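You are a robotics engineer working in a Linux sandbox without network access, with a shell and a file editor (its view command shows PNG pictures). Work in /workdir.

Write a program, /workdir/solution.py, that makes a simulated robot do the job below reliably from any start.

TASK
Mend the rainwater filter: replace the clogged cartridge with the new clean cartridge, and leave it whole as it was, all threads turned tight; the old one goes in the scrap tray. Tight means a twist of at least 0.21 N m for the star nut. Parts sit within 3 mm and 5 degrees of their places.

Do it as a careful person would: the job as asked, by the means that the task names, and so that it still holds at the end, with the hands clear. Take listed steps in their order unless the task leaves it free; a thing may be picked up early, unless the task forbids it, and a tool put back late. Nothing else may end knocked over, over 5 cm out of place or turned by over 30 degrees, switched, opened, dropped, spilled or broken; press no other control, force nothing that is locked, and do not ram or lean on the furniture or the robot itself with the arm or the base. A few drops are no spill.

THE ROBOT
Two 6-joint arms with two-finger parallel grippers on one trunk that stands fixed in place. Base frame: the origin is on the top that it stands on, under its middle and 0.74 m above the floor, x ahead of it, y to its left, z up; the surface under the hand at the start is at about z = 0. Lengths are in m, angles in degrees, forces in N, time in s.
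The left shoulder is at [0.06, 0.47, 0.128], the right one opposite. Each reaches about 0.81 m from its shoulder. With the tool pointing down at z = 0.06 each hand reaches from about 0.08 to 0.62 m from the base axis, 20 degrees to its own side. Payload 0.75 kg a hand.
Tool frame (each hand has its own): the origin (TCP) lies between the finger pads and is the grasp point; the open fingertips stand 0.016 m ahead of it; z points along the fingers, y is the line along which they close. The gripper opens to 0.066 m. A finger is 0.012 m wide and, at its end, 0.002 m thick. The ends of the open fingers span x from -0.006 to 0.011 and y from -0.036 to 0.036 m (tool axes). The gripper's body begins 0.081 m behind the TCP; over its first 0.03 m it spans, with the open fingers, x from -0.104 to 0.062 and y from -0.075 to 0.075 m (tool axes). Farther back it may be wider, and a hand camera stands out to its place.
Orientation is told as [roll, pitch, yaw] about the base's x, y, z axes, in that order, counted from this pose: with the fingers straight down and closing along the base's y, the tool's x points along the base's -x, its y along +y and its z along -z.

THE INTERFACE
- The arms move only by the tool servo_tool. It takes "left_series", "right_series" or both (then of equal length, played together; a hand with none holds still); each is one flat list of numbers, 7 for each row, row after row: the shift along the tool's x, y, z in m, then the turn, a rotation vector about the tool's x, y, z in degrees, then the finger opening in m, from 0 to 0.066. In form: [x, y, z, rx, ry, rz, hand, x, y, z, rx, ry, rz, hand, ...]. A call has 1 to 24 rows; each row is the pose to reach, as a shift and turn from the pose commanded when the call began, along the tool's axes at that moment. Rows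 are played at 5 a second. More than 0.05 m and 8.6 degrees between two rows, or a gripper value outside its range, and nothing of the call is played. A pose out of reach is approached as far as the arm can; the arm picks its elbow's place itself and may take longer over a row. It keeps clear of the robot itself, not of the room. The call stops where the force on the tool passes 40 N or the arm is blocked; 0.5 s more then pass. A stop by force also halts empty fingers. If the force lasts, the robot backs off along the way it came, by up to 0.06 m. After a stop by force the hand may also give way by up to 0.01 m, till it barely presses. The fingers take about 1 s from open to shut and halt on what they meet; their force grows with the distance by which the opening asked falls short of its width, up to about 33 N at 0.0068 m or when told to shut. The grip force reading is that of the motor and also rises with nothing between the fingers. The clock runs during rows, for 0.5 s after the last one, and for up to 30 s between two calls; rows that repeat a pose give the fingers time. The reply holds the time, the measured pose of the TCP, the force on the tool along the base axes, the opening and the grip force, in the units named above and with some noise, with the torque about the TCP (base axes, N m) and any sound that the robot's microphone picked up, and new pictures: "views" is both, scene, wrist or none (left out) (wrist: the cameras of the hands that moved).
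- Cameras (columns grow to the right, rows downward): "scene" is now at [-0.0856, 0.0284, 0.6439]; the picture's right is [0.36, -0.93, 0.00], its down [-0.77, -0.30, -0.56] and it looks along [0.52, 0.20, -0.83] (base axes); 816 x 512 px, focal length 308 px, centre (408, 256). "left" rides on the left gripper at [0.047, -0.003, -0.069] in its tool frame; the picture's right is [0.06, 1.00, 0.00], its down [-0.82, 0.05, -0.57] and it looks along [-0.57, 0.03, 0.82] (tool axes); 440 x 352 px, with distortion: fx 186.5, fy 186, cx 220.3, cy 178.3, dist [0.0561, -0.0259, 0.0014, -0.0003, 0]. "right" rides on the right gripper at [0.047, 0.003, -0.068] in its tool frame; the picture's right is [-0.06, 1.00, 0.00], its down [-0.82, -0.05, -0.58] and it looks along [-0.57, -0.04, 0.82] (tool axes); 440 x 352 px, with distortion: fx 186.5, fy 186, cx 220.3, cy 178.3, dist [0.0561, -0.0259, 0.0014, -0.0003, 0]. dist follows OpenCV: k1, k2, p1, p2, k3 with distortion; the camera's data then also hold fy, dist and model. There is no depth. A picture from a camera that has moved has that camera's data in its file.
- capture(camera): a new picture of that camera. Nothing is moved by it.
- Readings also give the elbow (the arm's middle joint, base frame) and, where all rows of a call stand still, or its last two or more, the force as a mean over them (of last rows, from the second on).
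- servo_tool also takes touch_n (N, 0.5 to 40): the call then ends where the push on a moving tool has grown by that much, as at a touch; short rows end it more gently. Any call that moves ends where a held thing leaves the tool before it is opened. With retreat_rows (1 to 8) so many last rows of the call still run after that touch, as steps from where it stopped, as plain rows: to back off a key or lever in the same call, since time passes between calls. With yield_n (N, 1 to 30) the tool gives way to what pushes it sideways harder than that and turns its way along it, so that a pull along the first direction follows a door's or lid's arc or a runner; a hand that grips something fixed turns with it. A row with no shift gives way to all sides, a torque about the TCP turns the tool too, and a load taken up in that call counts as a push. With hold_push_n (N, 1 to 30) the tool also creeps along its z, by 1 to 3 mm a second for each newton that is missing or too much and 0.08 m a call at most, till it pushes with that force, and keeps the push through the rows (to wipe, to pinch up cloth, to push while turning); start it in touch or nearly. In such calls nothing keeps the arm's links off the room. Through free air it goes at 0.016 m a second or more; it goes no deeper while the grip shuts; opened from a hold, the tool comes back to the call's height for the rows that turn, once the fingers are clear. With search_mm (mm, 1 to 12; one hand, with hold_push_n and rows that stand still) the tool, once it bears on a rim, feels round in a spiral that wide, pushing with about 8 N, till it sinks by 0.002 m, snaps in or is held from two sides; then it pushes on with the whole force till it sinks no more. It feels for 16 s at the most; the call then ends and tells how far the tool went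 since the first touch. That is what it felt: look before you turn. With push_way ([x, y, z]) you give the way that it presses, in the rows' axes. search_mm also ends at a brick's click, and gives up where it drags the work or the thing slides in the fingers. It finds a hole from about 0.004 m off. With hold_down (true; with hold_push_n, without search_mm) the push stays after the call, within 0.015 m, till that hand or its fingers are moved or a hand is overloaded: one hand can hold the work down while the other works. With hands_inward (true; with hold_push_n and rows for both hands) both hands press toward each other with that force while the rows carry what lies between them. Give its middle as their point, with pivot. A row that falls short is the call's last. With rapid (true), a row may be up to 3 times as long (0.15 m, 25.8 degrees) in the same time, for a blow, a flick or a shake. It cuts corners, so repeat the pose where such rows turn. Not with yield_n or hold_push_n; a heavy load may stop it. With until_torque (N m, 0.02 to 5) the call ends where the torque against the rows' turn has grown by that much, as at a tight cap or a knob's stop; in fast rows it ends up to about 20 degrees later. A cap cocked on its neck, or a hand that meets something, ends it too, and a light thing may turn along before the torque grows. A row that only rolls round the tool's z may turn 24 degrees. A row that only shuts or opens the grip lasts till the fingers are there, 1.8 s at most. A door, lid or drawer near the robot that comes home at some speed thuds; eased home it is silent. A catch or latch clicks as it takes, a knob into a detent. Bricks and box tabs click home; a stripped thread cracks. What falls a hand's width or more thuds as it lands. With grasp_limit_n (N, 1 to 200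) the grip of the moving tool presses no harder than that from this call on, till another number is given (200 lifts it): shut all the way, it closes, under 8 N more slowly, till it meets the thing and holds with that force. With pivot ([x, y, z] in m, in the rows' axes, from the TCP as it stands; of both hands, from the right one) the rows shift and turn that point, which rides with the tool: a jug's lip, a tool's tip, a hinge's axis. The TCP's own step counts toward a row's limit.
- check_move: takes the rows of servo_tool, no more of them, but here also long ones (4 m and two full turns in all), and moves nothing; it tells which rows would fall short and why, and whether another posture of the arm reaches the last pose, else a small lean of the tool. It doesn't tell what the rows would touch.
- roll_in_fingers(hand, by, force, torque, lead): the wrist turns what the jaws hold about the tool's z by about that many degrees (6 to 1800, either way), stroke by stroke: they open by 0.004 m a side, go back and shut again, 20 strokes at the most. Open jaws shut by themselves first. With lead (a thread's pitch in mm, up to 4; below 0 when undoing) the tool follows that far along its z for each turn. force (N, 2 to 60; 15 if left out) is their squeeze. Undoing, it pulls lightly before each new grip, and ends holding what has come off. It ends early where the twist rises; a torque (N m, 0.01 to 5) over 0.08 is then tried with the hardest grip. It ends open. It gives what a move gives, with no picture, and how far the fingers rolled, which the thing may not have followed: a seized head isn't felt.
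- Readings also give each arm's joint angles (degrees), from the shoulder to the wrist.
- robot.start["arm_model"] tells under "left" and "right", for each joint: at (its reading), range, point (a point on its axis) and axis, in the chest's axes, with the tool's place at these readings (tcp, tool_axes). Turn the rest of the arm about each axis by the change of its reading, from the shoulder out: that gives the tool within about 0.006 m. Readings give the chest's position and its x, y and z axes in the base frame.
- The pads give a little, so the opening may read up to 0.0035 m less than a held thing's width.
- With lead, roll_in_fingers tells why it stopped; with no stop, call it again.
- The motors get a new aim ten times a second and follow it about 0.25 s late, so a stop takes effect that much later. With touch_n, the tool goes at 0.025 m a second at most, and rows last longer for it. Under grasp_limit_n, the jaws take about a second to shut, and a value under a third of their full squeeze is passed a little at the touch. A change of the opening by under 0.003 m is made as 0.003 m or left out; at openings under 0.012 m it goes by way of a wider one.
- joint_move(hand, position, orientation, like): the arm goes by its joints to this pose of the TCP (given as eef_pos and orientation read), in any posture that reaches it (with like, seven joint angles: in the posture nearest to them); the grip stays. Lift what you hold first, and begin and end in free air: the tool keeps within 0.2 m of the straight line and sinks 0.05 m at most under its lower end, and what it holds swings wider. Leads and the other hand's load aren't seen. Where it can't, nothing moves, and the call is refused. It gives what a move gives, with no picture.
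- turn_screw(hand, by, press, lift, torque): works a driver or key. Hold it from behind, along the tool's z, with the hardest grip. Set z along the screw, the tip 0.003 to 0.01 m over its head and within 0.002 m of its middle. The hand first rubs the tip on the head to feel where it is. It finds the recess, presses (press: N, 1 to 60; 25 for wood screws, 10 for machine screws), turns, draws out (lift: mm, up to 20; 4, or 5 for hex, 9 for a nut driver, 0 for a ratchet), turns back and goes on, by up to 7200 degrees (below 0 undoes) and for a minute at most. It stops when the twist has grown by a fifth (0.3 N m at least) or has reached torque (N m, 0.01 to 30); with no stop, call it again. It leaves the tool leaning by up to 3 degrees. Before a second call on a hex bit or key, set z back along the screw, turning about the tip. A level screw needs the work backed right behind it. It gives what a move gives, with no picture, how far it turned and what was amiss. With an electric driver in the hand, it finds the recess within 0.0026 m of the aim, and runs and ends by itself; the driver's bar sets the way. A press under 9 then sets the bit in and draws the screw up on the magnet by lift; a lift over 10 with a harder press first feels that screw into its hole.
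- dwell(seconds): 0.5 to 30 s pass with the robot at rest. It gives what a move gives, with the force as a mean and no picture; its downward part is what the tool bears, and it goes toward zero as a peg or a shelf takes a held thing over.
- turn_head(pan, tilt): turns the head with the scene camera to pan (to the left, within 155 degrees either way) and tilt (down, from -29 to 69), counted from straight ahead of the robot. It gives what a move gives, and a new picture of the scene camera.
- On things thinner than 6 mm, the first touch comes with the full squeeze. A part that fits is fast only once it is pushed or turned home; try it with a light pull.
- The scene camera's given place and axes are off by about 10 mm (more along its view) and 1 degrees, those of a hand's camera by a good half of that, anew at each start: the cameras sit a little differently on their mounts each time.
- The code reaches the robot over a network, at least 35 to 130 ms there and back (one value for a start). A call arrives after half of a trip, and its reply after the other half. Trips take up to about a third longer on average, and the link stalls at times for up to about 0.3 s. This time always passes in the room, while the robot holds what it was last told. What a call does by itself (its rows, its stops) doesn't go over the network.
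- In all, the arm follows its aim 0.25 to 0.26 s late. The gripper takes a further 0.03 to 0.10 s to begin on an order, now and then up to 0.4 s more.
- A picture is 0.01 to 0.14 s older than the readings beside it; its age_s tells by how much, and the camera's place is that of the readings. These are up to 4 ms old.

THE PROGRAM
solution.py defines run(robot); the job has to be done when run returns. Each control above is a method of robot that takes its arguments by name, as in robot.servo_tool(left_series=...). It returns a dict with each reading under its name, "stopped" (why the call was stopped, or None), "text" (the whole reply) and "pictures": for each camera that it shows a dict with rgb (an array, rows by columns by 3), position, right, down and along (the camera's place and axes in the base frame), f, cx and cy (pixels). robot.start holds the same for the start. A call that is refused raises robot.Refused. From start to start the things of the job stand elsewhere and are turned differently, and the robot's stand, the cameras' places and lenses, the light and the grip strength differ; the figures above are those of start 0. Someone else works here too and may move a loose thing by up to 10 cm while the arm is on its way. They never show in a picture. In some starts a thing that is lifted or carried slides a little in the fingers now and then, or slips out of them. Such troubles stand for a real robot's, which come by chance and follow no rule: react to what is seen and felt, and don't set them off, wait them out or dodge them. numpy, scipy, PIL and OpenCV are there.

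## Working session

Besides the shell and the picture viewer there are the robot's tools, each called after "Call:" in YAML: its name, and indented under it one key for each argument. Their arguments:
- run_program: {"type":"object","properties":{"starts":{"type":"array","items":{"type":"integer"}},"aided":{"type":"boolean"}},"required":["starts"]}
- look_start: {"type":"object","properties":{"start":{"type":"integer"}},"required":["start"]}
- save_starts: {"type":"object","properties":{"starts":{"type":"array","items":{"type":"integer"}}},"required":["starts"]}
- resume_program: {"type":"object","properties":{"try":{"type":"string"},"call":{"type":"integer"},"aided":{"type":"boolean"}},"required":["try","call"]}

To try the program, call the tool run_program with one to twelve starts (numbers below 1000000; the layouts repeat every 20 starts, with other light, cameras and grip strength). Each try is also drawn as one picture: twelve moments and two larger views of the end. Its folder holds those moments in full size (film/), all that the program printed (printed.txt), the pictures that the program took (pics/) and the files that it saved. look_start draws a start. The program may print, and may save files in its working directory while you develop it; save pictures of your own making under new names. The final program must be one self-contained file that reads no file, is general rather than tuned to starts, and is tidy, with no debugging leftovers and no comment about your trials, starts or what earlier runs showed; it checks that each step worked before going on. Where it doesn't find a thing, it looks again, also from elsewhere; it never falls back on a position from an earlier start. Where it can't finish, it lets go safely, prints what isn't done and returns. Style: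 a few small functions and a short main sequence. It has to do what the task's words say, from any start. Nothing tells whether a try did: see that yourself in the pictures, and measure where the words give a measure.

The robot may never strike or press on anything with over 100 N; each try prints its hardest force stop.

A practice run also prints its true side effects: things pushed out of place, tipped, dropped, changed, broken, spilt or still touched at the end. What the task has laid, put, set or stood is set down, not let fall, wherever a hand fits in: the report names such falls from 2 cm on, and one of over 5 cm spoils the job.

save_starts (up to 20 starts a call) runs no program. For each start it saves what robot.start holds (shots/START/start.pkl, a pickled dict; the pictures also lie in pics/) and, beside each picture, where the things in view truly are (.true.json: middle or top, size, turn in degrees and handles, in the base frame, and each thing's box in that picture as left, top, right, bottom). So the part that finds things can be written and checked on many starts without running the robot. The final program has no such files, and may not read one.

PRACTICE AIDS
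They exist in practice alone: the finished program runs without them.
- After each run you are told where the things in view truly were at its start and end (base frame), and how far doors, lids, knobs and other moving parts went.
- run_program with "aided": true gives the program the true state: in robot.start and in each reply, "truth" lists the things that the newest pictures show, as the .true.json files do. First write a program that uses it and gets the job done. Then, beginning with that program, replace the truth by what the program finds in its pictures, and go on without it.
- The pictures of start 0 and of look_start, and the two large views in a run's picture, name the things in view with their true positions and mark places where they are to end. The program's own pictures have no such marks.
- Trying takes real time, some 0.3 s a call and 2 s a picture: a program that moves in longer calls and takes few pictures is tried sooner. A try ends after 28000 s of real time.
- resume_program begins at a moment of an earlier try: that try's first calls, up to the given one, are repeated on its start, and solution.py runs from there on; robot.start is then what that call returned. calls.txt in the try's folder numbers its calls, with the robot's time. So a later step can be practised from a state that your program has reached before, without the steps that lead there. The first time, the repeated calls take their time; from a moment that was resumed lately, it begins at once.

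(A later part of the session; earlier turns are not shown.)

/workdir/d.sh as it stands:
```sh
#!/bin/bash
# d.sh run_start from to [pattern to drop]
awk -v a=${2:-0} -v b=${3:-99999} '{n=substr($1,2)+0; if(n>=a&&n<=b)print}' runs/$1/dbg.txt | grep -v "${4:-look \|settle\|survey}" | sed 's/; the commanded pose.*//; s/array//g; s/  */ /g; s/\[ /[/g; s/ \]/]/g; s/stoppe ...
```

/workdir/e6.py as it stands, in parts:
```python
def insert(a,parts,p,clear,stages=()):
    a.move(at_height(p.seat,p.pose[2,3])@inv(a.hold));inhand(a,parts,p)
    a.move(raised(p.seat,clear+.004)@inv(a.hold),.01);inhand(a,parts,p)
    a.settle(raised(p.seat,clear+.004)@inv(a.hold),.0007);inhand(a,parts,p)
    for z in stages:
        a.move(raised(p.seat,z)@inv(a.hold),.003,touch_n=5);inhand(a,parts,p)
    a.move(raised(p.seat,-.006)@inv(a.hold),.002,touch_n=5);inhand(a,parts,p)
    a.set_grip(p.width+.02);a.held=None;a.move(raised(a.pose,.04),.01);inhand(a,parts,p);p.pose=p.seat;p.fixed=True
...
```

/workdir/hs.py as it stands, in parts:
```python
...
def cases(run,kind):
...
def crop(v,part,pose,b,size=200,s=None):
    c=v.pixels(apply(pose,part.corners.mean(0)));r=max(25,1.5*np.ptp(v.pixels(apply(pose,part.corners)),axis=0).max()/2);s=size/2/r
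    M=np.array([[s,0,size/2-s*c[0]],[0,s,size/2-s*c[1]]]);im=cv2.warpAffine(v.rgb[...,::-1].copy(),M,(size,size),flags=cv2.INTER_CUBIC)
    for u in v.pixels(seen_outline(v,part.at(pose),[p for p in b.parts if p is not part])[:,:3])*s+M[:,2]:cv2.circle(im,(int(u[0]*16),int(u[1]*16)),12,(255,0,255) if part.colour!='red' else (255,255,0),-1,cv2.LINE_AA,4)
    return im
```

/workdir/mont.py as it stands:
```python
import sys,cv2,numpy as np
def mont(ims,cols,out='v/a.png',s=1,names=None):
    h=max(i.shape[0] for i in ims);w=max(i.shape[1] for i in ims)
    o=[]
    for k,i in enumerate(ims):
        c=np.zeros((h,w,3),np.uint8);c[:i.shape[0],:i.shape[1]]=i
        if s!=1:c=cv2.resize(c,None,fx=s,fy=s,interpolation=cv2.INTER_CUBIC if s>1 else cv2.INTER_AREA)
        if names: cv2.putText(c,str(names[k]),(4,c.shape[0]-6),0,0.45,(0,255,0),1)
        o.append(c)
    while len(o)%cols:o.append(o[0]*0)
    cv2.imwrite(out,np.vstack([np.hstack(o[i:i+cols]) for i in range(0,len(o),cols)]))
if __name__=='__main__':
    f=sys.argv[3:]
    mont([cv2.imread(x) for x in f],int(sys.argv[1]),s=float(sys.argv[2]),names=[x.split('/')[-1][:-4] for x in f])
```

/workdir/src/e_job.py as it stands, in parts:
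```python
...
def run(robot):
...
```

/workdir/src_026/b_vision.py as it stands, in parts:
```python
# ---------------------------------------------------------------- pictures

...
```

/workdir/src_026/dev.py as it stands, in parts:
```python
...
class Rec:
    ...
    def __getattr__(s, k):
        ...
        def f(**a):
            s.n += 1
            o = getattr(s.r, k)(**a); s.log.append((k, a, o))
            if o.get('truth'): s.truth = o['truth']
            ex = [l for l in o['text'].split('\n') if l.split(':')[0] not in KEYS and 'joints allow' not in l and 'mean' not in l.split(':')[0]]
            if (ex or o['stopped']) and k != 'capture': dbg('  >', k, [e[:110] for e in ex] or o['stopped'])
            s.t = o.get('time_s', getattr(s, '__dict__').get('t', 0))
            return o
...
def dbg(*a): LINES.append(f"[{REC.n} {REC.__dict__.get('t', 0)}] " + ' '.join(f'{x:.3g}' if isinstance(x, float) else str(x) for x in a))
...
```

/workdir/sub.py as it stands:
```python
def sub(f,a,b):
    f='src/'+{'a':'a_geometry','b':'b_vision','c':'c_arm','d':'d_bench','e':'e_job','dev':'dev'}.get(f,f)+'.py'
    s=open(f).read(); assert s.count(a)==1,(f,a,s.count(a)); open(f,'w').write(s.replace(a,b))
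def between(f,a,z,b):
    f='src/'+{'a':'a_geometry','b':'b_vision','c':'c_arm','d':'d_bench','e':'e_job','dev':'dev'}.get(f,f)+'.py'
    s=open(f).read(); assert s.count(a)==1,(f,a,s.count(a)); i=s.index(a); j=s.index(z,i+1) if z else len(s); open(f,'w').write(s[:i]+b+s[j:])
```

Call:
run_program:
  starts: [32,33,34,35,36,37,38,39,40,41,42,43]
  aided: true

```text
start 32: the program ran to its end; ended at 14 s after 10 calls; force stops 0; side effects: none; picture: runs/026_start32/film.png
truly, at the start (base frame, m): clean cartridge middle [0.275, -0.111, 0.039], turned 180.0 degrees; filter cover middle [0.27, 0.08, 0.095], turned -90.0 degrees; star nut middle [0.27, 0.162, 0.143], turned -90.0 degrees; star nut middle [0.27, -0.002, 0.143], turned -90.0 degrees; scrap top [0.391, 0.337, 0.004], turned -115.0 degrees; leaflet middle [0.479, -0.124, 0.133], turned -82.0 degrees; scrap tray middle [0.391, 0.337, 0.018], turned -115.0 degrees
truly, at the end (base frame, m): clean cartridge middle [0.275, -0.111, 0.039], turned 180.0 degrees; filter cover middle [0.27, 0.08, 0.095], turned -90.0 degrees; star nut middle [0.27, 0.162, 0.143], turned -90.0 degrees; star nut middle [0.27, -0.002, 0.143], turned -90.0 degrees; scrap top [0.391, 0.337, 0.004], turned -115.0 degrees; scrap tray middle [0.391, 0.337, 0.018], turned -115.0 degrees
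Stopped: the right arm cannot make a move (row 2 steps farther than a row can; nothing moved). Not done: take off the left nut; take off the right nut; take off the cover; take off the strainer; scrap the clogged cartridge; put in the clean cartridge; put in the strainer; put in the cover; screw on the left nut; screw on the right nut; tighten the left nut; tighten the right nut; tighten the left nut; last look at the clogged cartridge

start 33: the program ran to its end; ended at 1163 s after 677 calls; force stops 0; side effects: none; picture: runs/026_start33/film.png
truly, at the start (base frame, m): clean cartridge middle [0.203, -0.267, 0.039], turned 163.0 degrees; filter cover middle [0.22, 0.03, 0.095], turned -90.0 degrees; star nut middle [0.22, 0.112, 0.143], turned -90.0 degrees; star nut middle [0.22, -0.052, 0.143], turned -90.0 degrees; scrap top [0.274, 0.26, 0.004], turned -58.0 degrees; scrap tray middle [0.274, 0.26, 0.018], turned -58.0 degrees; leaflet middle [0.438, -0.256, 0.133], turned -82.0 degrees
truly, at the end (base frame, m): filter cover middle [0.221, 0.031, 0.095], turned -90.0 degrees; star nut middle [0.22, 0.112, 0.143], turned 121.0 degrees; star nut middle [0.22, -0.052, 0.143], turned -83.0 degrees; clogged cartridge middle [0.275, 0.261, 0.043], turned -72.0 degrees; scrap top [0.275, 0.26, 0.004], turned -58.0 degrees; leaflet middle [0.438, -0.256, 0.133], turned -82.0 degrees; scrap tray middle [0.275, 0.26, 0.018], turned -58.0 degrees
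the right nut had to be put within reach, upright; trying again
The filter is whole and tight; the clogged cartridge is in the scrap tray.

start 34: the program ran to its end; ended at 1092 s after 632 calls; force stops 0; side effects: none; picture: runs/026_start34/film.png
truly, at the start (base frame, m): clean cartridge middle [0.239, -0.273, 0.039], turned -32.0 degrees; filter cover middle [0.22, -0.07, 0.095], turned -90.0 degrees; star nut middle [0.22, 0.012, 0.143], turned -90.0 degrees; star nut middle [0.22, -0.152, 0.143], turned -90.0 degrees; scrap top [0.261, 0.246, 0.004], turned -112.0 degrees; leaflet middle [0.438, -0.353, 0.133], turned -91.0 degrees; scrap tray middle [0.261, 0.246, 0.018], turned -112.0 degrees
truly, at the end (base frame, m): filter cover middle [0.22, -0.069, 0.095], turned -90.0 degrees; star nut middle [0.22, 0.012, 0.143], turned 119.0 degrees; star nut middle [0.22, -0.152, 0.143], turned 131.0 degrees; clogged cartridge middle [0.267, 0.246, 0.043], turned -65.0 degrees; scrap top [0.261, 0.246, 0.004], turned -112.0 degrees; leaflet middle [0.438, -0.353, 0.133], turned -91.0 degrees; scrap tray middle [0.261, 0.246, 0.018], turned -112.0 degrees
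the strainer slipped out of the fingers; trying again
The filter is whole and tight; the clogged cartridge is in the scrap tray.

start 35: the program ran to its end; ended at 1048 s after 609 calls; force stops 0; side effects: none; picture: runs/026_start35/film.png
truly, at the start (base frame, m): clean cartridge middle [0.175, -0.178, 0.039], turned -128.0 degrees; filter cover middle [0.27, -0.02, 0.095], turned -90.0 degrees; star nut middle [0.27, 0.062, 0.143], turned -90.0 degrees; star nut middle [0.27, -0.102, 0.143], turned -90.0 degrees; scrap top [0.225, 0.214, 0.004], turned -81.0 degrees; leaflet middle [0.529, -0.209, 0.133], turned -91.0 degrees; scrap tray middle [0.225, 0.214, 0.018], turned -81.0 degrees
truly, at the end (base frame, m): filter cover middle [0.27, -0.02, 0.095], turned -90.0 degrees; star nut middle [0.27, 0.062, 0.143], turned 123.0 degrees; star nut middle [0.27, -0.102, 0.143], turned 118.0 degrees; clogged cartridge middle [0.225, 0.217, 0.043], turned -80.0 degrees; scrap top [0.225, 0.214, 0.004], turned -81.0 degrees; scrap tray middle [0.225, 0.214, 0.018], turned -81.0 degrees; leaflet middle [0.529, -0.209, 0.133], turned -91.0 degrees
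The filter is whole and tight; the clogged cartridge is in the scrap tray.

start 36: the program ran to its end; ended at 1093 s after 608 calls; force stops 0; side effects: none; picture: runs/026_start36/film.png
truly, at the start (base frame, m): clean cartridge middle [0.154, -0.25, 0.039], turned 119.0 degrees; filter cover middle [0.17, -0.02, 0.095], turned -90.0 degrees; star nut middle [0.17, 0.062, 0.143], turned -90.0 degrees; star nut middle [0.17, -0.102, 0.143], turned -90.0 degrees; scrap top [0.112, 0.216, 0.004], turned -57.0 degrees; leaflet middle [0.394, -0.245, 0.133], turned -94.0 degrees; scrap tray middle [0.112, 0.216, 0.018], turned -57.0 degrees
truly, at the end (base frame, m): filter cover middle [0.169, -0.019, 0.095], turned -90.0 degrees; star nut middle [0.17, 0.062, 0.143], turned 111.0 degrees; star nut middle [0.17, -0.102, 0.143], turned -23.0 degrees; clogged cartridge middle [0.113, 0.218, 0.043], turned -88.0 degrees; leaflet middle [0.394, -0.245, 0.133], turned -94.0 degrees; scrap tray middle [0.112, 0.216, 0.018], turned -57.0 degrees
The filter is whole and tight; the clogged cartridge is in the scrap tray.

start 37: the program ran to its end; ended at 1062 s after 590 calls; force stops 0; side effects: none; picture: runs/026_start37/film.png
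truly, at the start (base frame, m): clean cartridge middle [0.24, -0.203, 0.039], turned 107.0 degrees; filter cover middle [0.22, -0.02, 0.095], turned -90.0 degrees; star nut middle [0.22, 0.062, 0.143], turned -90.0 degrees; star nut middle [0.22, -0.102, 0.143], turned -90.0 degrees; scrap top [0.36, 0.215, 0.004], turned -58.0 degrees; leaflet middle [0.449, -0.235, 0.133], turned -95.0 degrees; scrap tray middle [0.36, 0.215, 0.018], turned -58.0 degrees
truly, at the end (base frame, m): filter cover middle [0.221, -0.02, 0.095], turned -90.0 degrees; star nut middle [0.22, 0.062, 0.143], turned 142.0 degrees; star nut middle [0.22, -0.102, 0.143], turned 143.0 degrees; clogged cartridge middle [0.357, 0.215, 0.043], turned -44.0 degrees; scrap top [0.36, 0.215, 0.004], turned -58.0 degrees; leaflet middle [0.449, -0.235, 0.133], turned -95.0 degrees; scrap tray middle [0.36, 0.215, 0.018], turned -58.0 degrees
The filter is whole and tight; the clogged cartridge is in the scrap tray.

start 38: the program ran to its end; ended at 1179 s after 643 calls; force stops 0; side effects: none; picture: runs/026_start38/film.png
truly, at the start (base frame, m): clean cartridge middle [0.237, -0.217, 0.039], turned -48.0 degrees; filter cover middle [0.17, -0.02, 0.095], turned -90.0 degrees; star nut middle [0.17, 0.062, 0.143], turned -90.0 degrees; star nut middle [0.17, -0.102, 0.143], turned -90.0 degrees; scrap top [0.114, 0.221, 0.004], turned -56.0 degrees; leaflet middle [0.426, -0.218, 0.133], turned -89.0 degrees; scrap tray middle [0.114, 0.221, 0.018], turned -56.0 degrees
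truly, at the end (base frame, m): filter cover middle [0.17, -0.02, 0.095], turned -90.0 degrees; star nut middle [0.17, 0.062, 0.143], turned 120.0 degrees; star nut middle [0.17, -0.102, 0.143], turned 150.0 degrees; clogged cartridge middle [0.114, 0.221, 0.043], turned -100.0 degrees; leaflet middle [0.426, -0.218, 0.133], turned -89.0 degrees; scrap tray middle [0.114, 0.221, 0.018], turned -56.0 degrees
The filter is whole and tight; the clogged cartridge is in the scrap tray.

start 39: the program ran to its end; ended at 1103 s after 618 calls; force stops 0; side effects: none; picture: runs/026_start39/film.png
truly, at the start (base frame, m): clean cartridge middle [0.135, -0.233, 0.039], turned 168.0 degrees; filter cover middle [0.17, -0.07, 0.095], turned -90.0 degrees; star nut middle [0.17, 0.012, 0.143], turned -90.0 degrees; star nut middle [0.17, -0.152, 0.143], turned -90.0 degrees; scrap top [0.071, 0.173, 0.004], turned -115.0 degrees; leaflet middle [0.394, -0.228, 0.133], turned -99.0 degrees
truly, at the end (base frame, m): filter cover middle [0.17, -0.069, 0.095], turned -90.0 degrees; star nut middle [0.17, 0.012, 0.143], turned 111.0 degrees; star nut middle [0.17, -0.152, 0.143], turned 150.0 degrees; clogged cartridge middle [0.074, 0.173, 0.043], turned -130.0 degrees; leaflet middle [0.394, -0.228, 0.133], turned -99.0 degrees; scrap tray middle [0.071, 0.173, 0.018], turned -115.0 degrees
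The filter is whole and tight; the clogged cartridge is in the scrap tray.

start 40: the program ran to its end; ended at 1260 s after 732 calls; force stops 0; side effects: none; picture: runs/026_start40/film.png
truly, at the start (base frame, m): clean cartridge middle [0.246, -0.156, 0.039], turned 179.0 degrees; filter cover middle [0.27, 0.03, 0.095], turned -90.0 degrees; star nut middle [0.27, 0.112, 0.143], turned -90.0 degrees; star nut middle [0.27, -0.052, 0.143], turned -90.0 degrees; scrap top [0.344, 0.344, 0.004], turned -69.0 degrees; leaflet middle [0.491, -0.23, 0.133], turned -86.0 degrees; scrap tray middle [0.344, 0.344, 0.018], turned -69.0 degrees
truly, at the end (base frame, m): filter cover middle [0.27, 0.03, 0.095], turned -90.0 degrees; star nut middle [0.27, 0.112, 0.143], turned 131.0 degrees; star nut middle [0.27, -0.052, 0.143], turned 145.0 degrees; clogged cartridge middle [0.343, 0.345, 0.043], turned -22.0 degrees; scrap top [0.344, 0.344, 0.004], turned -69.0 degrees; scrap tray middle [0.344, 0.344, 0.018], turned -69.0 degrees; leaflet middle [0.491, -0.23, 0.133], turned -86.0 degrees
the right nut does not take the thread; trying again
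The filter is whole and tight; the clogged cartridge is in the scrap tray.

start 41: the program ran to its end; ended at 1070 s after 613 calls; force stops 0; side effects: none; picture: runs/026_start41/film.png
truly, at the start (base frame, m): clean cartridge middle [0.161, -0.222, 0.039], turned -77.0 degrees; filter cover middle [0.22, -0.02, 0.095], turned -90.0 degrees; star nut middle [0.22, 0.062, 0.143], turned -90.0 degrees; star nut middle [0.22, -0.102, 0.143], turned -90.0 degrees; scrap top [0.267, 0.209, 0.004], turned -64.0 degrees; scrap tray middle [0.267, 0.209, 0.018], turned -64.0 degrees; leaflet middle [0.424, -0.306, 0.133], turned -81.0 degrees
truly, at the end (base frame, m): filter cover middle [0.219, -0.02, 0.095], turned -90.0 degrees; star nut middle [0.22, 0.062, 0.143], turned 121.0 degrees; star nut middle [0.22, -0.102, 0.143], turned 151.0 degrees; clogged cartridge middle [0.266, 0.209, 0.043], turned -19.0 degrees; scrap top [0.267, 0.209, 0.004], turned -64.0 degrees; leaflet middle [0.424, -0.306, 0.133], turned -81.0 degrees; scrap tray middle [0.267, 0.209, 0.018], turned -64.0 degrees
The filter is whole and tight; the clogged cartridge is in the scrap tray.

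start 42: the program ran to its end; ended at 1143 s after 642 calls; force stops 0; side effects: none; picture: runs/026_start42/film.png
truly, at the start (base frame, m): clean cartridge middle [0.316, -0.127, 0.039], turned 168.0 degrees; filter cover middle [0.27, 0.08, 0.095], turned -90.0 degrees; star nut middle [0.27, 0.162, 0.143], turned -90.0 degrees; star nut middle [0.27, -0.002, 0.143], turned -90.0 degrees; scrap top [0.27, 0.302, 0.004], turned -73.0 degrees; scrap tray middle [0.27, 0.302, 0.018], turned -73.0 degrees
truly, at the end (base frame, m): filter cover middle [0.27, 0.081, 0.095], turned -90.0 degrees; star nut middle [0.27, 0.162, 0.143], turned 115.0 degrees; star nut middle [0.27, -0.002, 0.143], turned 149.0 degrees; clogged cartridge middle [0.266, 0.306, 0.043], turned -57.0 degrees; scrap top [0.27, 0.302, 0.004], turned -73.0 degrees; scrap tray middle [0.27, 0.302, 0.018], turned -73.0 degrees
The filter is whole and tight; the clogged cartridge is in the scrap tray.

start 43: the program ran to its end; ended at 1352 s after 739 calls; force stops 0; side effects: none; picture: runs/026_start43/film.png
truly, at the start (base frame, m): clean cartridge middle [0.147, -0.268, 0.039], turned -3.0 degrees; filter cover middle [0.17, -0.07, 0.095], turned -90.0 degrees; star nut middle [0.17, 0.012, 0.143], turned -90.0 degrees; star nut middle [0.17, -0.152, 0.143], turned -90.0 degrees; scrap top [0.295, 0.147, 0.004], turned -53.0 degrees; leaflet middle [0.366, -0.272, 0.133], turned -95.0 degrees
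truly, at the end (base frame, m): filter cover middle [0.17, -0.069, 0.095], turned -90.0 degrees; star nut middle [0.17, 0.012, 0.143], turned 108.0 degrees; star nut middle [0.17, -0.152, 0.143], turned 151.0 degrees; clogged cartridge middle [0.294, 0.149, 0.043], turned -53.0 degrees; scrap top [0.295, 0.147, 0.004], turned -53.0 degrees; leaflet middle [0.366, -0.272, 0.133], turned -95.0 degrees; scrap tray middle [0.295, 0.147, 0.018], turned -53.0 degrees
the strainer slipped out of the fingers; trying again
the left arm cannot make a move (row 4 steps farther than a row can; nothing moved); trying again
the left arm cannot make a move (row 4 steps farther than a row can; nothing moved); trying again
the left arm cannot make a move (row 1 steps farther than a row can; nothing moved); trying again
The filter is whole and tight; the clogged cartridge is in the scrap tray.
```

```bash
cd /workdir; ./d.sh 026_start32 0 20 xxx; python - <<'E'
import pickle,numpy as np
np.set_printoptions(precision=3,suppress=True,linewidth=200)
st,log=pickle.load(open('runs/026_start32/log.pkl','rb'))
for s in('left','right'):print(s,st[s+'_eef_pos'],st[s+'_orientation'],st[s+'_joint angles'])
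for n,(k,a,o) in enumerate(log,1):
    for s in('left','right'):
        if s+'_series' in a:print(n,s,len(a[s+'_series'])//7,o[s+'_eef_pos'],o[s+'_orientation'],o[s+'_joint angles'])
E
grep -n "MISHAP" runs/026_start43/dbg.txt | cut -c1-150
```

```text
[3 3.4] STOPPED the right arm cannot make a move (row 2 steps farther than a row can; nothing moved)
[5 6.3] travel right [274.6 -71.1 317.6] [247.35 -250.55] [220.1 -430. 318.1] [317.6 317.6 318.1] 0.00686
left [0.284, 0.2114, 0.2938] [0.6, 0.5, -0.1] [49.1, -1.4, 0.0, 79.1, 0.0, 103.2, 48.9]
right [0.2837, -0.0541, 0.2925] [-0.7, 0.5, 0.3] [61.7, 32.7, 0.0, 28.6, 0.2, 119.6, 61.4]
1 left 2 [0.2844, 0.211, 0.3168] [0.8, 0.6, -0.1] [49.1, 0.0, 0.0, 72.8, 0.0, 108.2, 48.9]
2 left 9 [0.2159, 0.4304, 0.323] [-0.1, -0.7, -14.1] [14.2, -34.2, 0.0, 102.1, 0.1, 111.5, 0.0]
3 right 1 [0.2835, -0.0544, 0.2928] [-0.7, 0.5, 0.3] [61.7, 32.7, 0.0, 28.6, 0.2, 119.7, 61.4]
4 right 6 [0.2746, -0.0711, 0.3176] [-1.0, 0.6, 0.3] [61.7, 30.7, 0.0, 26.7, 0.2, 123.8, 61.4]
5 right 2 [0.2737, -0.0729, 0.3107] [-1.4, 0.9, 0.3] [61.7, 28.4, 0.0, 32.3, 0.2, 121.0, 61.4]
6 right 7 [0.2458, -0.2541, 0.3221] [0.0, -0.1, 7.3] [49.3, -11.6, 0.0, 84.6, 0.0, 107.0, 41.9]
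7 right 7 [0.2145, -0.4341, 0.3215] [0.4, -1.2, 14.1] [12.6, -35.0, 0.0, 102.8, 0.4, 111.1, -1.4]
8 right 2 [0.2184, -0.429, 0.3184] [-0.1, -0.5, 14.3] [14.6, -33.9, 0.0, 102.8, -0.1, 110.7, 0.2]
228:[245 464.3] MISHAP the strainer slipped out of the fingers [([0.169, -0.069, 0.08], -93.0, 14)]
229:[247 465.7] MISHAP the left arm cannot make a move (row 4 steps farther than a row can; nothing moved) [([0.169, -0.069, 0.08], -93.0, 14)]
230:[249 466.7] MISHAP the left arm cannot make a move (row 4 steps farther than a row can; nothing moved) [([0.169, -0.069, 0.08], -93.0, 14)]
504:[422 762.4] MISHAP the left arm cannot make a move (row 1 steps farther than a row can; nothing moved) [([0.17, 0.011, 0.16], 131.0, 3), ([0.046, 
```

```bash
cd /workdir && ./d.sh 026_start43 236 275 "settle\|survey\|grip \|seek"; echo; ./d.sh 026_start43 405 432 "survey\|grip \|seek";  python - <<'E'
import pickle,numpy as np
np.set_printoptions(precision=3,suppress=True,linewidth=200)
st,log=pickle.load(open('runs/026_start43/log.pkl','rb'))
for n,(k,a,o) in enumerate(log,1):
  if 240<n<252 or 410<n<424:
    for s in('left','right'):
        if s+'_series' in a:print(n,s,len(a[s+'_series'])//7,o[s+'_eef_pos'],o[s+'_orientation'],o[s+'_joint angles'])
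E
```

```text
[242 457.3] look left 0.918 49 [0.07 -0.39 -0.31 -0.05 0.01 0.03]
[242 457.3] merit strainer [0.9] 0.898
[242 457.3] hold strainer (([0.17, -0.07, 0.26, 0.39, -0.03, -0.2]), ([176.87, -74.9 , 116.67]), np.float64(0.23681464659947613)) [([0.17, -0.07, 0.076], -90.0, 0)]
[244 461.6] look left 0.851 47 [-0.01 0.14 -0.2 0.05 0.02 0.02]
[244 461.6] merit strainer [0.9] 0.898
[244 461.6] hold strainer (([-0.14, -0.13, -0.28, -0.31, -0.16, -0.11]), ([175.54, -73.78, 188.89]), np.float64(0.38112767297792605)) [([0.168, -0.069, 0.148], -90.0, 0)]
[244 461.6] travel left [175.53 -73.61 190.06] [20. 150.] [-19.92 180.16 107.16] [237.31 237.31 107.16] 0
[245 461.6] >  ['row 3 (left hand): the held thing left the tool
[245 464.3] MISHAP the strainer slipped out of the fingers [([0.169, -0.069, 0.08], -93.0, 14)]
[247 465.7] MISHAP the left arm cannot make a move (row 4 steps farther than a row can; nothing moved) [([0.169, -0.069, 0.08], -93.0, 14)]
[249 466.7] MISHAP the left arm cannot make a move (row 4 steps farther than a row can; nothing moved) [([0.169, -0.069, 0.08], -93.0, 14)]
[251 469.6] travel left [174.3 -65.26 271.27] [197.15 182.31] [219.99 429.89 317.9] [272.89 272.89 317.9] 0.0191
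[256 478.8] travel right [220.77 -434.3 317.98] [198.15 -253.31] [175.52 -72.31 285.33] [317.98 285.33 285.33] 0
[259 485.6] look right 0.875 120 [0.39 0.44 0.27 0.13 -0.11 0.06]
[259 485.6] merit strainer [0.62 0.48 0.24 0.27 0.5 0.65 0.9] 0.904
[259 485.6] standing strainer (([-6.32, 3.9 , -121.57, -6.81, -6.14, -0.07]), ([169.2 , -68.42, 118.76]), ([-0.11, 0.11, 0.99])) [([0.169, -0.069, 0.08], -93.0, 14)]
[259 485.6] travel right [172.82 -72.42 285.7] [196.31 -251.27] [219.81 -430.11 317.9] [285.7 285.7 317.9] 0
[261 492.5] travel left [219. 430.83 318.67] [170. -60.] [169.2 -68.42 163.76] [318.67 175.43 163.76] 0
[264 498.3] look left 0.943 87 [-0.24 0.14 0.48 -0.02 0.03 -0.02]
[264 498.3] merit strainer [0.49 0.34 0.33 0.43 0.38 0.37 0.84 0.78] 0.839
[264 498.3] standing strainer (([-1.42, -0.49, 1.66, 0.32, -4.6 , 0.14]), ([167.79, -68.91, 120.42]), ([-0.19, 0.11, 0.98])) [([0.169, -0.069, 0.08], -93.0, 14)]
[272 511.8] look left 0.909 66 [0.09 -0.45 -0.2 -0.05 -0.01 0.01]
[272 511.8] merit strainer [0.92] 0.917
[272 511.8] hold strainer (([0.16, 0.5 , -0.1 , -0.46, -0.48, -0.44]), ([167.4 , -69.03, 120.02]), np.float64(12.990361857887967)) [([0.168, -0.069, 0.08], -93.0, 14)]
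[274 516.1] look left 0.905 74 [-0.21 0.08 0.28 -0.01 0.02 -0.02]
[274 516.1] merit strainer [0.87] 0.867
[274 516.1] hold strainer (([-0.09, 0.07, -0.08, -0.46, -0.16, -0.11]), ([165.93, -68.06, 195.93]), np.float64(12.732638353405374)) [([0.167, -0.068, 0.156], -93.0, 13)]
[274 516.1] travel left [165.76 -68.95 197.37] [20. 150.] [-20.45 179.04 107.34] [241.43 241.43 107.34] 0

[407 739.2] travel left [219.63 429.71 317.31] [200. 360.] [97.73 200.32 77.82] [317.31 77.82 77.82] 0
[410 746.1] look left 0.93 43 [-0.48 0.4 -0.48 0.13 0.08 -0.1]
[410 746.1] standing left nut (([-0.55, -0.63, -0.14, -0.03, 0.02, 0.18]), ([97.18, 199.69, 32.68]), ([0., 0., 1.])) [([0.097, 0.205, 0.019], -1.0, 0), ([0.046, -0.273, 0.019], 148.0, 0)]
[411 749.0] settle [-0.85 0.78 0.58 0.04 0.01 -0.21]
[414 751.4] look left 0.8 5 [0. 0. 0. 0. 0. 0.]
[414 751.4] merit left nut [0.85 0.36 0.82] 0.853
[414 751.4] hold left nut (([0.16, -0.68, 1.4 , -0.09, -0.03, -1.97]), ([96.66, 199.01, 34.08]), np.float64(0.1410859810357787)) [([0.097, 0.205, 0.021], -1.0, 3), ([0.046, -0.273, 0.019], 148.0, 0)]
[416 753.3] look left 0.889 9 [0. 0. 0. 0. 0. 0.]
[416 753.3] merit left nut [0.88 0.85 0.85] 0.882
[416 753.3] hold left nut (([0.17, -0.01, -0.08, -0.06, -0.06, -0.92]), ([96.85, 197.47, 54.09]), np.float64(0.19606087083492402)) [([0.097, 0.203, 0.041], -2.0, 3), ([0.046, -0.273, 0.019], 148.0, 0)]
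[416 753.3] travel left [96.52 199.51 50.89] [110. 150.] [174.07 6.14 183.8] [50.89 184.8 184.8] 0
[419 760.2] look left 0.807 119 [0.76 -0.3 -0.08 -0.06 -0.29 -0.07]
[419 760.2] merit left nut [0.85 0.88 0.39] 0.879
[419 760.2] hold left nut (([-0.15, -0.41, 0.4 , -0.01, 0.09, 2.68]), ([176.45, 8.14, 185.6]), np.float64(0.29615359692306864)) [([0.17, 0.012, 0.172], 133.0, 3), ([0.046, -0.273, 0.019], 148.0, 0)]
[421 762.4] look left 0.769 108 [0.05 -0.18 -0.14 -0.03 -0.08 -0.01]
[421 762.4] merit left nut [0.79 0.46 0.79 0.35 0.25 0.3 0.27 0.28] 0.9
[421 762.4] hold left nut (([0.16, -0.11, -0.84, 7.01, -3.86, -1.29]), ([176.15, 6.98, 172.29]), np.float64(8.042089078318977)) [([0.17, 0.011, 0.16], 131.0, 3), ([0.046, -0.273, 0.019], 148.0, 0)]
[421 762.4] settle [-1.01 0.49 0.96 -6.93 4.08 0.64]
[422 762.4] MISHAP the left arm cannot make a move (row 1 steps farther than a row can; nothing moved) [([0.17, 0.011, 0.16], 131.0, 3), ([0.046, -0.273, 0.019], 148.0, 0)]
[423 764.7] travel left [173.63 6.84 184.91] [80. 210.] [59.89 222.04 55.49] [186.09 186.09 55.49] 0
[426 772.0] look left 0 0 [0. 0. 0. 0. 0. 0.]
[426 772.0] merit left nut [0.9 0.83 0.87] 0.9
[426 772.0] hold left nut (([0.05, -0.26, -0.57, 0.07, -0. , 1.07]), ([61.82, 222.74, 56.58]), np.float64(0.21318027030183925)) [([0.062, 0.231, 0.045], -1.0, 8), ([0.046, -0.273, 0.019], 148.0, 0)]
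[428 773.8] look left 0 0 [0. 0. 0. 0. 0. 0.]
[428 773.8] merit left nut [0.93 0.87 0.93] 0.933
[428 773.8] hold left nut (([0.01, -0.15, -0.24, 0.08, -0. , -0.01]), ([59.74, 223.59, 42.18]), np.float64(0.6546205215278538)) [([0.06, 0.232, 0.031], -2.0, 8), ([0.046, -0.273, 0.019], 148.0, 0)]
[429 773.8] >  ['row 6 (left hand): touch
[429 776.0] lower -1.34 [-1.4, 3.0, 0.9]
[432 779.1] look left 0.917 12 [0. 0. 0. 0. 0. 0.]
[432 779.1] standing left nut (([0.28, 5.32, -0.09, -0.02, -0.04, -0.19]), ([59.8 , 229.96, 32.91]), ([-0., 0., 1.])) [([0.06, 0.236, 0.019], -2.0, 0), ([0.046, -0.273, 0.019], 148.0, 0)]
[432 779.1] travel left [58.59 227.21 78.82] [200. 360.] [219.99 429.89 317.9] [78.82 78.82 317.9] 0
241 left 1 [0.171, -0.0669, 0.1182] [-4.8, -11.8, -71.4] [77.0, 31.7, 0.0, 65.7, 3.9, 70.4, 4.2]
243 left 17 [0.1686, -0.066, 0.1909] [-5.1, -11.4, -72.6] [77.0, 31.7, 0.0, 51.8, 4.2, 84.8, 3.9]
245 left 3 [0.1684, -0.0644, 0.2422] [-4.7, -11.4, -74.0] [77.0, 35.1, 0.0, 35.9, 4.2, 97.4, 3.5]
246 left 1 [0.1689, -0.0656, 0.2419] [-4.8, -11.8, -73.9] [77.0, 35.1, 0.0, 35.9, 4.2, 97.0, 3.5]
247 left 1 [0.1689, -0.0656, 0.2418] [-4.8, -11.8, -73.9] [77.0, 35.1, 0.0, 35.9, 4.2, 97.0, 3.5]
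248 left 1 [0.1689, -0.0656, 0.2416] [-4.7, -11.7, -73.9] [77.0, 35.1, 0.0, 36.0, 4.2, 97.0, 3.5]
249 left 6 [0.1677, -0.0574, 0.272] [-4.2, -11.1, -75.7] [77.0, 40.1, 0.0, 20.3, 4.1, 108.4, 2.6]
250 left 2 [0.1667, -0.056, 0.2643] [-4.4, -11.8, -75.2] [77.0, 34.7, 0.0, 32.0, 4.1, 101.3, 2.6]
251 left 10 [0.1875, 0.1898, 0.2741] [-4.9, -5.2, -43.8] [63.7, -13.6, 0.0, 96.2, 2.8, 90.8, 19.9]
411 left 1 [0.093, 0.2108, 0.0306] [-3.2, -0.1, -86.2] [80.3, -3.8, 0.0, 136.0, 4.3, 48.2, -8.9]
413 left 5 [0.0921, 0.2091, 0.0506] [-3.6, -0.1, -86.8] [80.3, -6.4, 0.0, 133.9, 4.5, 52.9, -9.3]
415 left 7 [0.1025, 0.157, 0.1848] [-4.3, 2.2, -56.2] [79.3, -7.3, 0.0, 106.8, 4.9, 80.9, 22.3]
416 left 17 [0.1675, 0.0144, 0.1827] [2.2, 4.0, 45.0] [74.8, 22.0, 0.0, 68.5, 4.6, 89.5, 119.6]
418 left 5 [0.1672, 0.0135, 0.1704] [2.1, 4.2, 43.0] [74.8, 22.2, 0.0, 70.4, 4.8, 87.3, 117.4]
420 left 4 [0.1661, 0.0143, 0.1858] [2.6, 4.2, 43.9] [74.8, 22.2, 0.0, 67.4, 5.0, 90.6, 118.6]
421 left 21 [0.071, 0.2186, 0.1906] [-7.2, 7.4, -75.6] [81.2, -15.6, 0.0, 114.4, 7.9, 87.9, 5.3]
422 left 6 [0.056, 0.2354, 0.0548] [-5.9, 7.9, -86.2] [86.0, -7.0, 0.0, 134.3, 6.7, 60.9, -3.5]
```

```bash
cd /workdir && grep -n "MISHAP" runs/026_start40/dbg.txt runs/026_start33/dbg.txt | cut -c1-200; n=$(grep MISHAP runs/026_start40/dbg.txt | head -1 | sed 's/\[\([0-9]*\).*/\1/'); ./d.sh 026_start40 $((n-95)) $((n+3)) "survey\|grip \|seek\|look\|settle\|merit\| > " | sed 's/np.float64//; s/(\[0.27, 0.112, 0.14[0-9]\], [-0-9.]*, 0), //' | cut -c1-190 | head -70
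```

```text
runs/026_start40/dbg.txt:604:[524 912.2] MISHAP the right nut does not take the thread [([0.27, 0.112, 0.144], -43.0, 0), ([0.27, -0.053, 0.182], -86.0, 8)]
runs/026_start33/dbg.txt:544:[475 818.0] MISHAP the right nut had to be put within reach, upright [([0.22, 0.112, 0.144], -66.0, 0), ([0.11, -0.23, 0.019], 149.0, 0)]
[432 750.5] snug 0.31 [([0.27, 0.031, 0.095], -90.0, 0), ([0.144, -0.228, 0.019], 30.0, 0)]
[440 764.9] standing left nut (([-0.08, -0.48, 0.22, -0.02, 0.01, 3.03]), ([284.91, 120.82, 158.11]), ([0., 0., 1.])) [([0.144, -0.228, 0.019], 30.0, 0)]
[440 764.9] checkpoint
[440 764.9] travel left [284.96 121.22 205.22] [252.48 275.6] [219.99 429.99 317.9] [205.22 205.22 317.9] 0
[444 771.8] travel right [218.53 -429.61 319.65] [170. -240.] [158.82 -219. 78.1] [319.65 78.1 78.1] 0
[447 777.0] standing right nut (([0.54, 0.41, -0. , 0.05, 0.01, 0.4]), ([159.36, -218.59, 33.09]), ([-0., -0., 1.])) [([0.144, -0.228, 0.019], 30.0, 0)]
[451 781.9] hold right nut (([0.15, 0.44, 0.96, 0.05, -0.04, 3.68]), ([158.8 , -218.11, 33.8]), (0.0742832603019043)) [([0.144, -0.228, 0.021], 30.0, 7)]
[453 784.0] hold right nut (([0.03, -0.07, 0.14, 0.03, -0.03, 0.81]), ([159.45, -218.41, 55.18]), (0.1729129717584171)) [([0.145, -0.228, 0.042], 30.0, 8)]
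[453 784.0] travel right [159.01 -219.23 52.57] [170. -210.] [286.29 -42.63 184.39] [52.57 185.39 185.39] 0
[456 790.7] hold right nut (([0.03, 0.09, 0.3 , 0.02, 0.04, -0.69]), ([285.67, -43.18, 184.63]), (0.639348891870482)) [([0.271, -0.051, 0.172], 152.0, 7)]
[458 792.4] hold right nut (([0.09, 0.02, 0.1 , 0.01, 0.05, 0.18]), ([286.19, -42.31, 171.32]), (0.16693888438811774)) [([0.271, -0.05, 0.158], 153.0, 7)]
[460 795.8] lower 3.24 [-0.8, -2.8, -2.2]
[461 797.1] lower 3.17 [-0.4, -2.4, -1.1]
[462 798.6] lower 3.23 [-1.5, -4.8, -3.0]
[463 798.6] hold right nut (([0.02, 0.01, 0.05, 0.01, 0.04, 0.19]), ([284.44, -42.67, 167.25]), (0.10595710186707767)) [([0.269, -0.05, 0.154], 153.0, 8)]
[465 804.1] tug 15.7 [0.6, -0.7, -4.9] False
[466 805.1] travel right [285.43 -40.91 194.12] [285.79 -41.83] [286.16 -42.74 183.95] [204.93 204.93 185.01] 0
[470 815.6] hold right nut (([-0.09, -0.03, -0.04, 0.02, 0.04, -0.52]), ([286.41, -41.89, 189.15]), (0.19205786625104776)) [([0.271, -0.05, 0.176], 153.0, 8)]
[472 817.6] hold right nut (([-0.11, 0.02, -0.12, 0.02, 0.04, 0.59]), ([284.24, -42.64, 173.97]), (0.23396920637151852)) [([0.269, -0.05, 0.161], 154.0, 8)]
[474 821.4] lower 3.13 [-2.3, -4.8, -2.0]
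[475 822.7] lower 2.52 [-3.5, -6.7, -4.2]
[476 824.1] lower 2.64 [-1.4, -0.6, -1.8]
[477 824.1] hold right nut (([0.2 , 0.03, 0.22, 0.01, 0.05, 0.06]), ([284.6 , -43.74, 167.22]), (0.25027572525212743)) [([0.269, -0.052, 0.154], 152.0, 8)]
[479 829.5] tug 17.1 [0.1, -1.5, -4.5] False
[480 830.4] travel right [285.15 -41.49 192.86] [285.66 -42.13] [286.17 -42.77 183.88] [204.89 204.89 184.93] 0
[484 841.0] hold right nut (([-0.15, -0.02, -0.12, 0.01, 0.05, -0.16]), ([284.95, -41.78, 187.74]), (0.27804952839543606)) [([0.27, -0.05, 0.175], 153.0, 8)]
[486 842.9] hold right nut (([-0.11, -0.02, -0.13, 0.01, 0.04, -0.1]), ([284.39, -42.79, 173.67]), (0.17243578026521086)) [([0.269, -0.051, 0.161], 153.0, 8)]
[488 847.2] lower 2.91 [-0.8, -1.9, -2.0]
[489 848.3] lower 3.1 [-3.5, -6.3, -4.4]
[490 849.8] lower 3.02 [-2.0, -3.1, -2.7]
[491 849.8] hold right nut (([0.16, -0.03, 0.11, 0.01, 0.03, -0.99]), ([284.74, -42.77, 167.03]), (0.16219684519996325)) [([0.27, -0.051, 0.154], 153.0, 8)]
[493 855.3] tug 14.3 [1.5, 1.6, -4.4] False
[494 856.3] travel right [284.89 -42.76 191.86] [285.58 -42.73] [286.27 -42.7 184.02] [205.3 205.3 185.08] 0
[498 867.0] hold right nut (([-0.08, -0. , 0.08, 0.01, 0.06, 0.76]), ([285.55, -42.6 , 188.52]), (0.3683347171078379)) [([0.27, -0.05, 0.176], 153.0, 8)]
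[500 869.5] hold right nut (([0.05, 0.2 , 0.09, -0. , 0.04, 2.58]), ([285.45, -42.1 , 173.27]), (0.36979389779565797)) [([0.271, -0.05, 0.16], 152.0, 8)]
[503 875.1] lower 3.15 [-0.8, -2.1, -0.8]
[504 876.2] lower 3.16 [-0.9, -1.4, -1.4]
[505 877.3] lower 3.11 [-3.1, -7.2, -3.5]
[506 877.3] hold right nut (([0.06, -0.1 , 0.09, 0. , 0.04, -1.68]), ([284.19, -43.76, 167.41]), (0.5142615198514692)) [([0.269, -0.052, 0.154], 150.0, 8)]
[508 882.7] tug 14.4 [0.6, 0.3, -3.9] False
[509 883.7] travel right [285.21 -42.54 192.56] [285.73 -42.68] [286.24 -42.81 183.77] [204.76 204.76 184.84] 0
[513 894.2] hold right nut (([-0.1 , -0.14, -0.09, 0.01, 0.03, -0.48]), ([284.94, -42.34, 187.56]), (0.1955412852074949)) [([0.27, -0.05, 0.175], 153.0, 8)]
[515 896.6] hold right nut (([0. , 0.01, 0.05, 0.01, 0.03, 0.02]), ([285.28, -41.92, 175.59]), (0.25087222200678705)) [([0.27, -0.049, 0.163], 154.0, 9)]
[518 902.6] lower 3.16 [-1.6, -3.2, -1.7]
[519 904.1] lower 2.88 [-1.7, -3.0, -2.0]
[520 905.5] lower 3.02 [-0.6, -0.1, -0.5]
[521 905.5] hold right nut (([0.13, 0.2 , 0.16, 0.01, 0.05, 2.31]), ([285.68, -42.99, 167.42]), (0.2564968562341843)) [([0.271, -0.051, 0.154], 153.0, 8)]
[523 911.3] tug 15.5 [3.4, 6.0, -1.9] False
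[524 912.2] MISHAP the right nut does not take the thread [([0.27, -0.053, 0.182], -86.0, 8)]
[525 913.4] travel right [284.8 -41.55 186.24] [230. -210.] [219.32 -240.55 54.66] [203.02 203.02 54.66] 0
```

```bash
cd /workdir && cat > t27.py <<'E'
from hs import *
import sys
ims=[]
for run,ns in(('026_start40',(447,451,453,456,458,463)),('026_start43',(410,414,416,419,421,426))):
  for kind in('standing','hold'):
   for n,b,arm,v,part,T in cases(run,kind):
    if n in ns:
        im=crop(v,part,part.pose,b,300);cv2.putText(im,f'{run[-2:]} {n} t{T["tilt"]}',(3,15),0,.5,(255,255,255));ims.append(im)
cv2.imwrite('v/a.png',np.vstack([np.hstack(ims[i:i+6]) for i in range(0,len(ims),6)]))
E
python t27.py; for r in runs/025_start* runs/026_start* runs/016_start*; do python - $r <<'E'
import sys,re
out=[]
for l in open(sys.argv[1]+'/dbg.txt'):
    m=re.match(r'\[(\d+) \S+\] hold (left|right) nut',l)
    if m:
        t=[int(x) for x in re.findall(r'\.0, (\d+)\)',l.split(')) [')[-1])]
        out.append(max(t or [0]))
print(sys.argv[1][5:],''.join(str(min(x,9)) for x in out))
E
done
```

```text
025_start20 110000000100011110
025_start21 121111110010011011110000
025_start22 011111101101000000
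025_start23 111101111111001000
025_start24 00000011
025_start25 120111000000001000
025_start26 010010110000011100
025_start27 111100000011011010000
025_start28 000011000001000000
025_start29 000011000000000000100
025_start30 120011000000001000100
025_start31 1111000000000993301000
026_start32 
026_start33 0000110111110991101000000010100
026_start34 001011110011010000
026_start35 111012100111000001100
026_start36 111100000010011210
026_start37 001000100110000000
026_start38 111111100000000010
026_start39 110100000011000000000
026_start40 0000000100110787788888888888989800000000000
026_start41 000011101110001100
026_start42 010000000000000110
026_start43 000000003333880011011000011001000110
016_start10 001111110000000000000
016_start11 000001110100000010
016_start12 110100100000001000
016_start13 121000000000001110
016_start14 111100110100000000
016_start19 00002222001810010001000
016_start2 000011100000000010
016_start3 111100100011000000
016_start4 12110000
016_start6 0000001199999
016_start7 001000101112022220
016_start8 1111111101000Traceback (most recent call last):
  File "/workdir/t27.py", line 6, in <module>
    for n,b,arm,v,part,T in cases(run,kind):
                            ~~~~~^^^^^^^^^^
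  File "/workdir/hs.py", line 17, in cases
    n=int(m[1]);f,cam=files[n];assert cam in f
                      ~~~~~^^^
KeyError: 259
```

View /workdir/v/a.png

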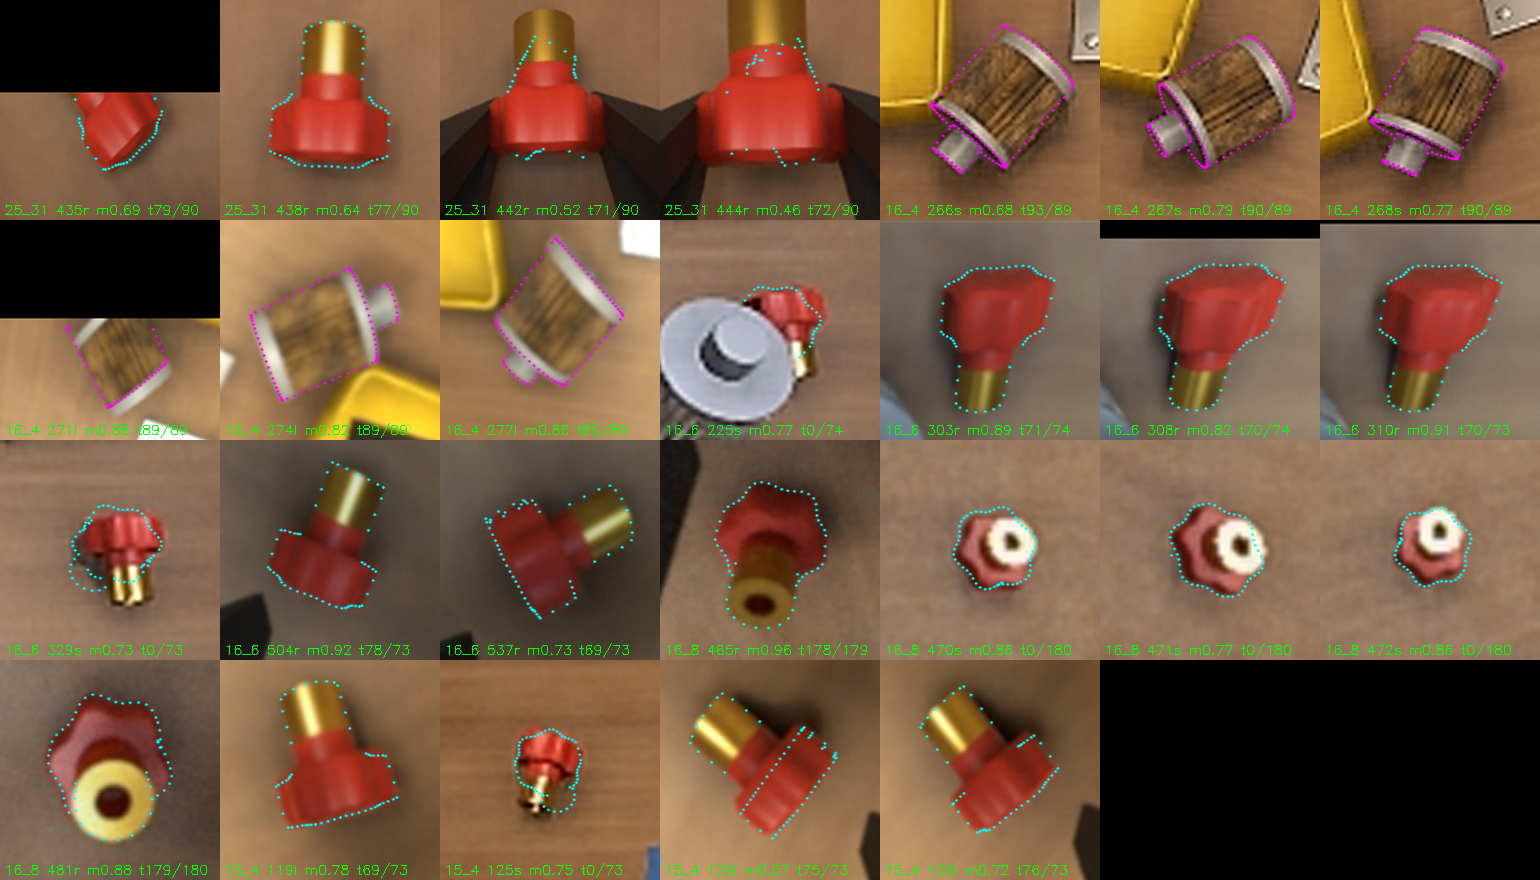

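```bash
cd /workdir && python - <<'E'
import pickle
from sub import *
sub('dev','''            s.n += 1
            o = getattr(s.r, k)(**a); s.log.append((k, a, o))''','''            o = getattr(s.r, k)(**a); s.log.append((k, a, o)); s.n += 1''')
p='runs/026_start43/log.pkl';st,log=pickle.load(open(p,'rb'))
for n in (247,249,422):log.insert(n-1,('refused',{},{'pictures':{}}))
pickle.dump((st,log),open(p,'wb'))
E
python t27.py
```

```text
(no output)
```

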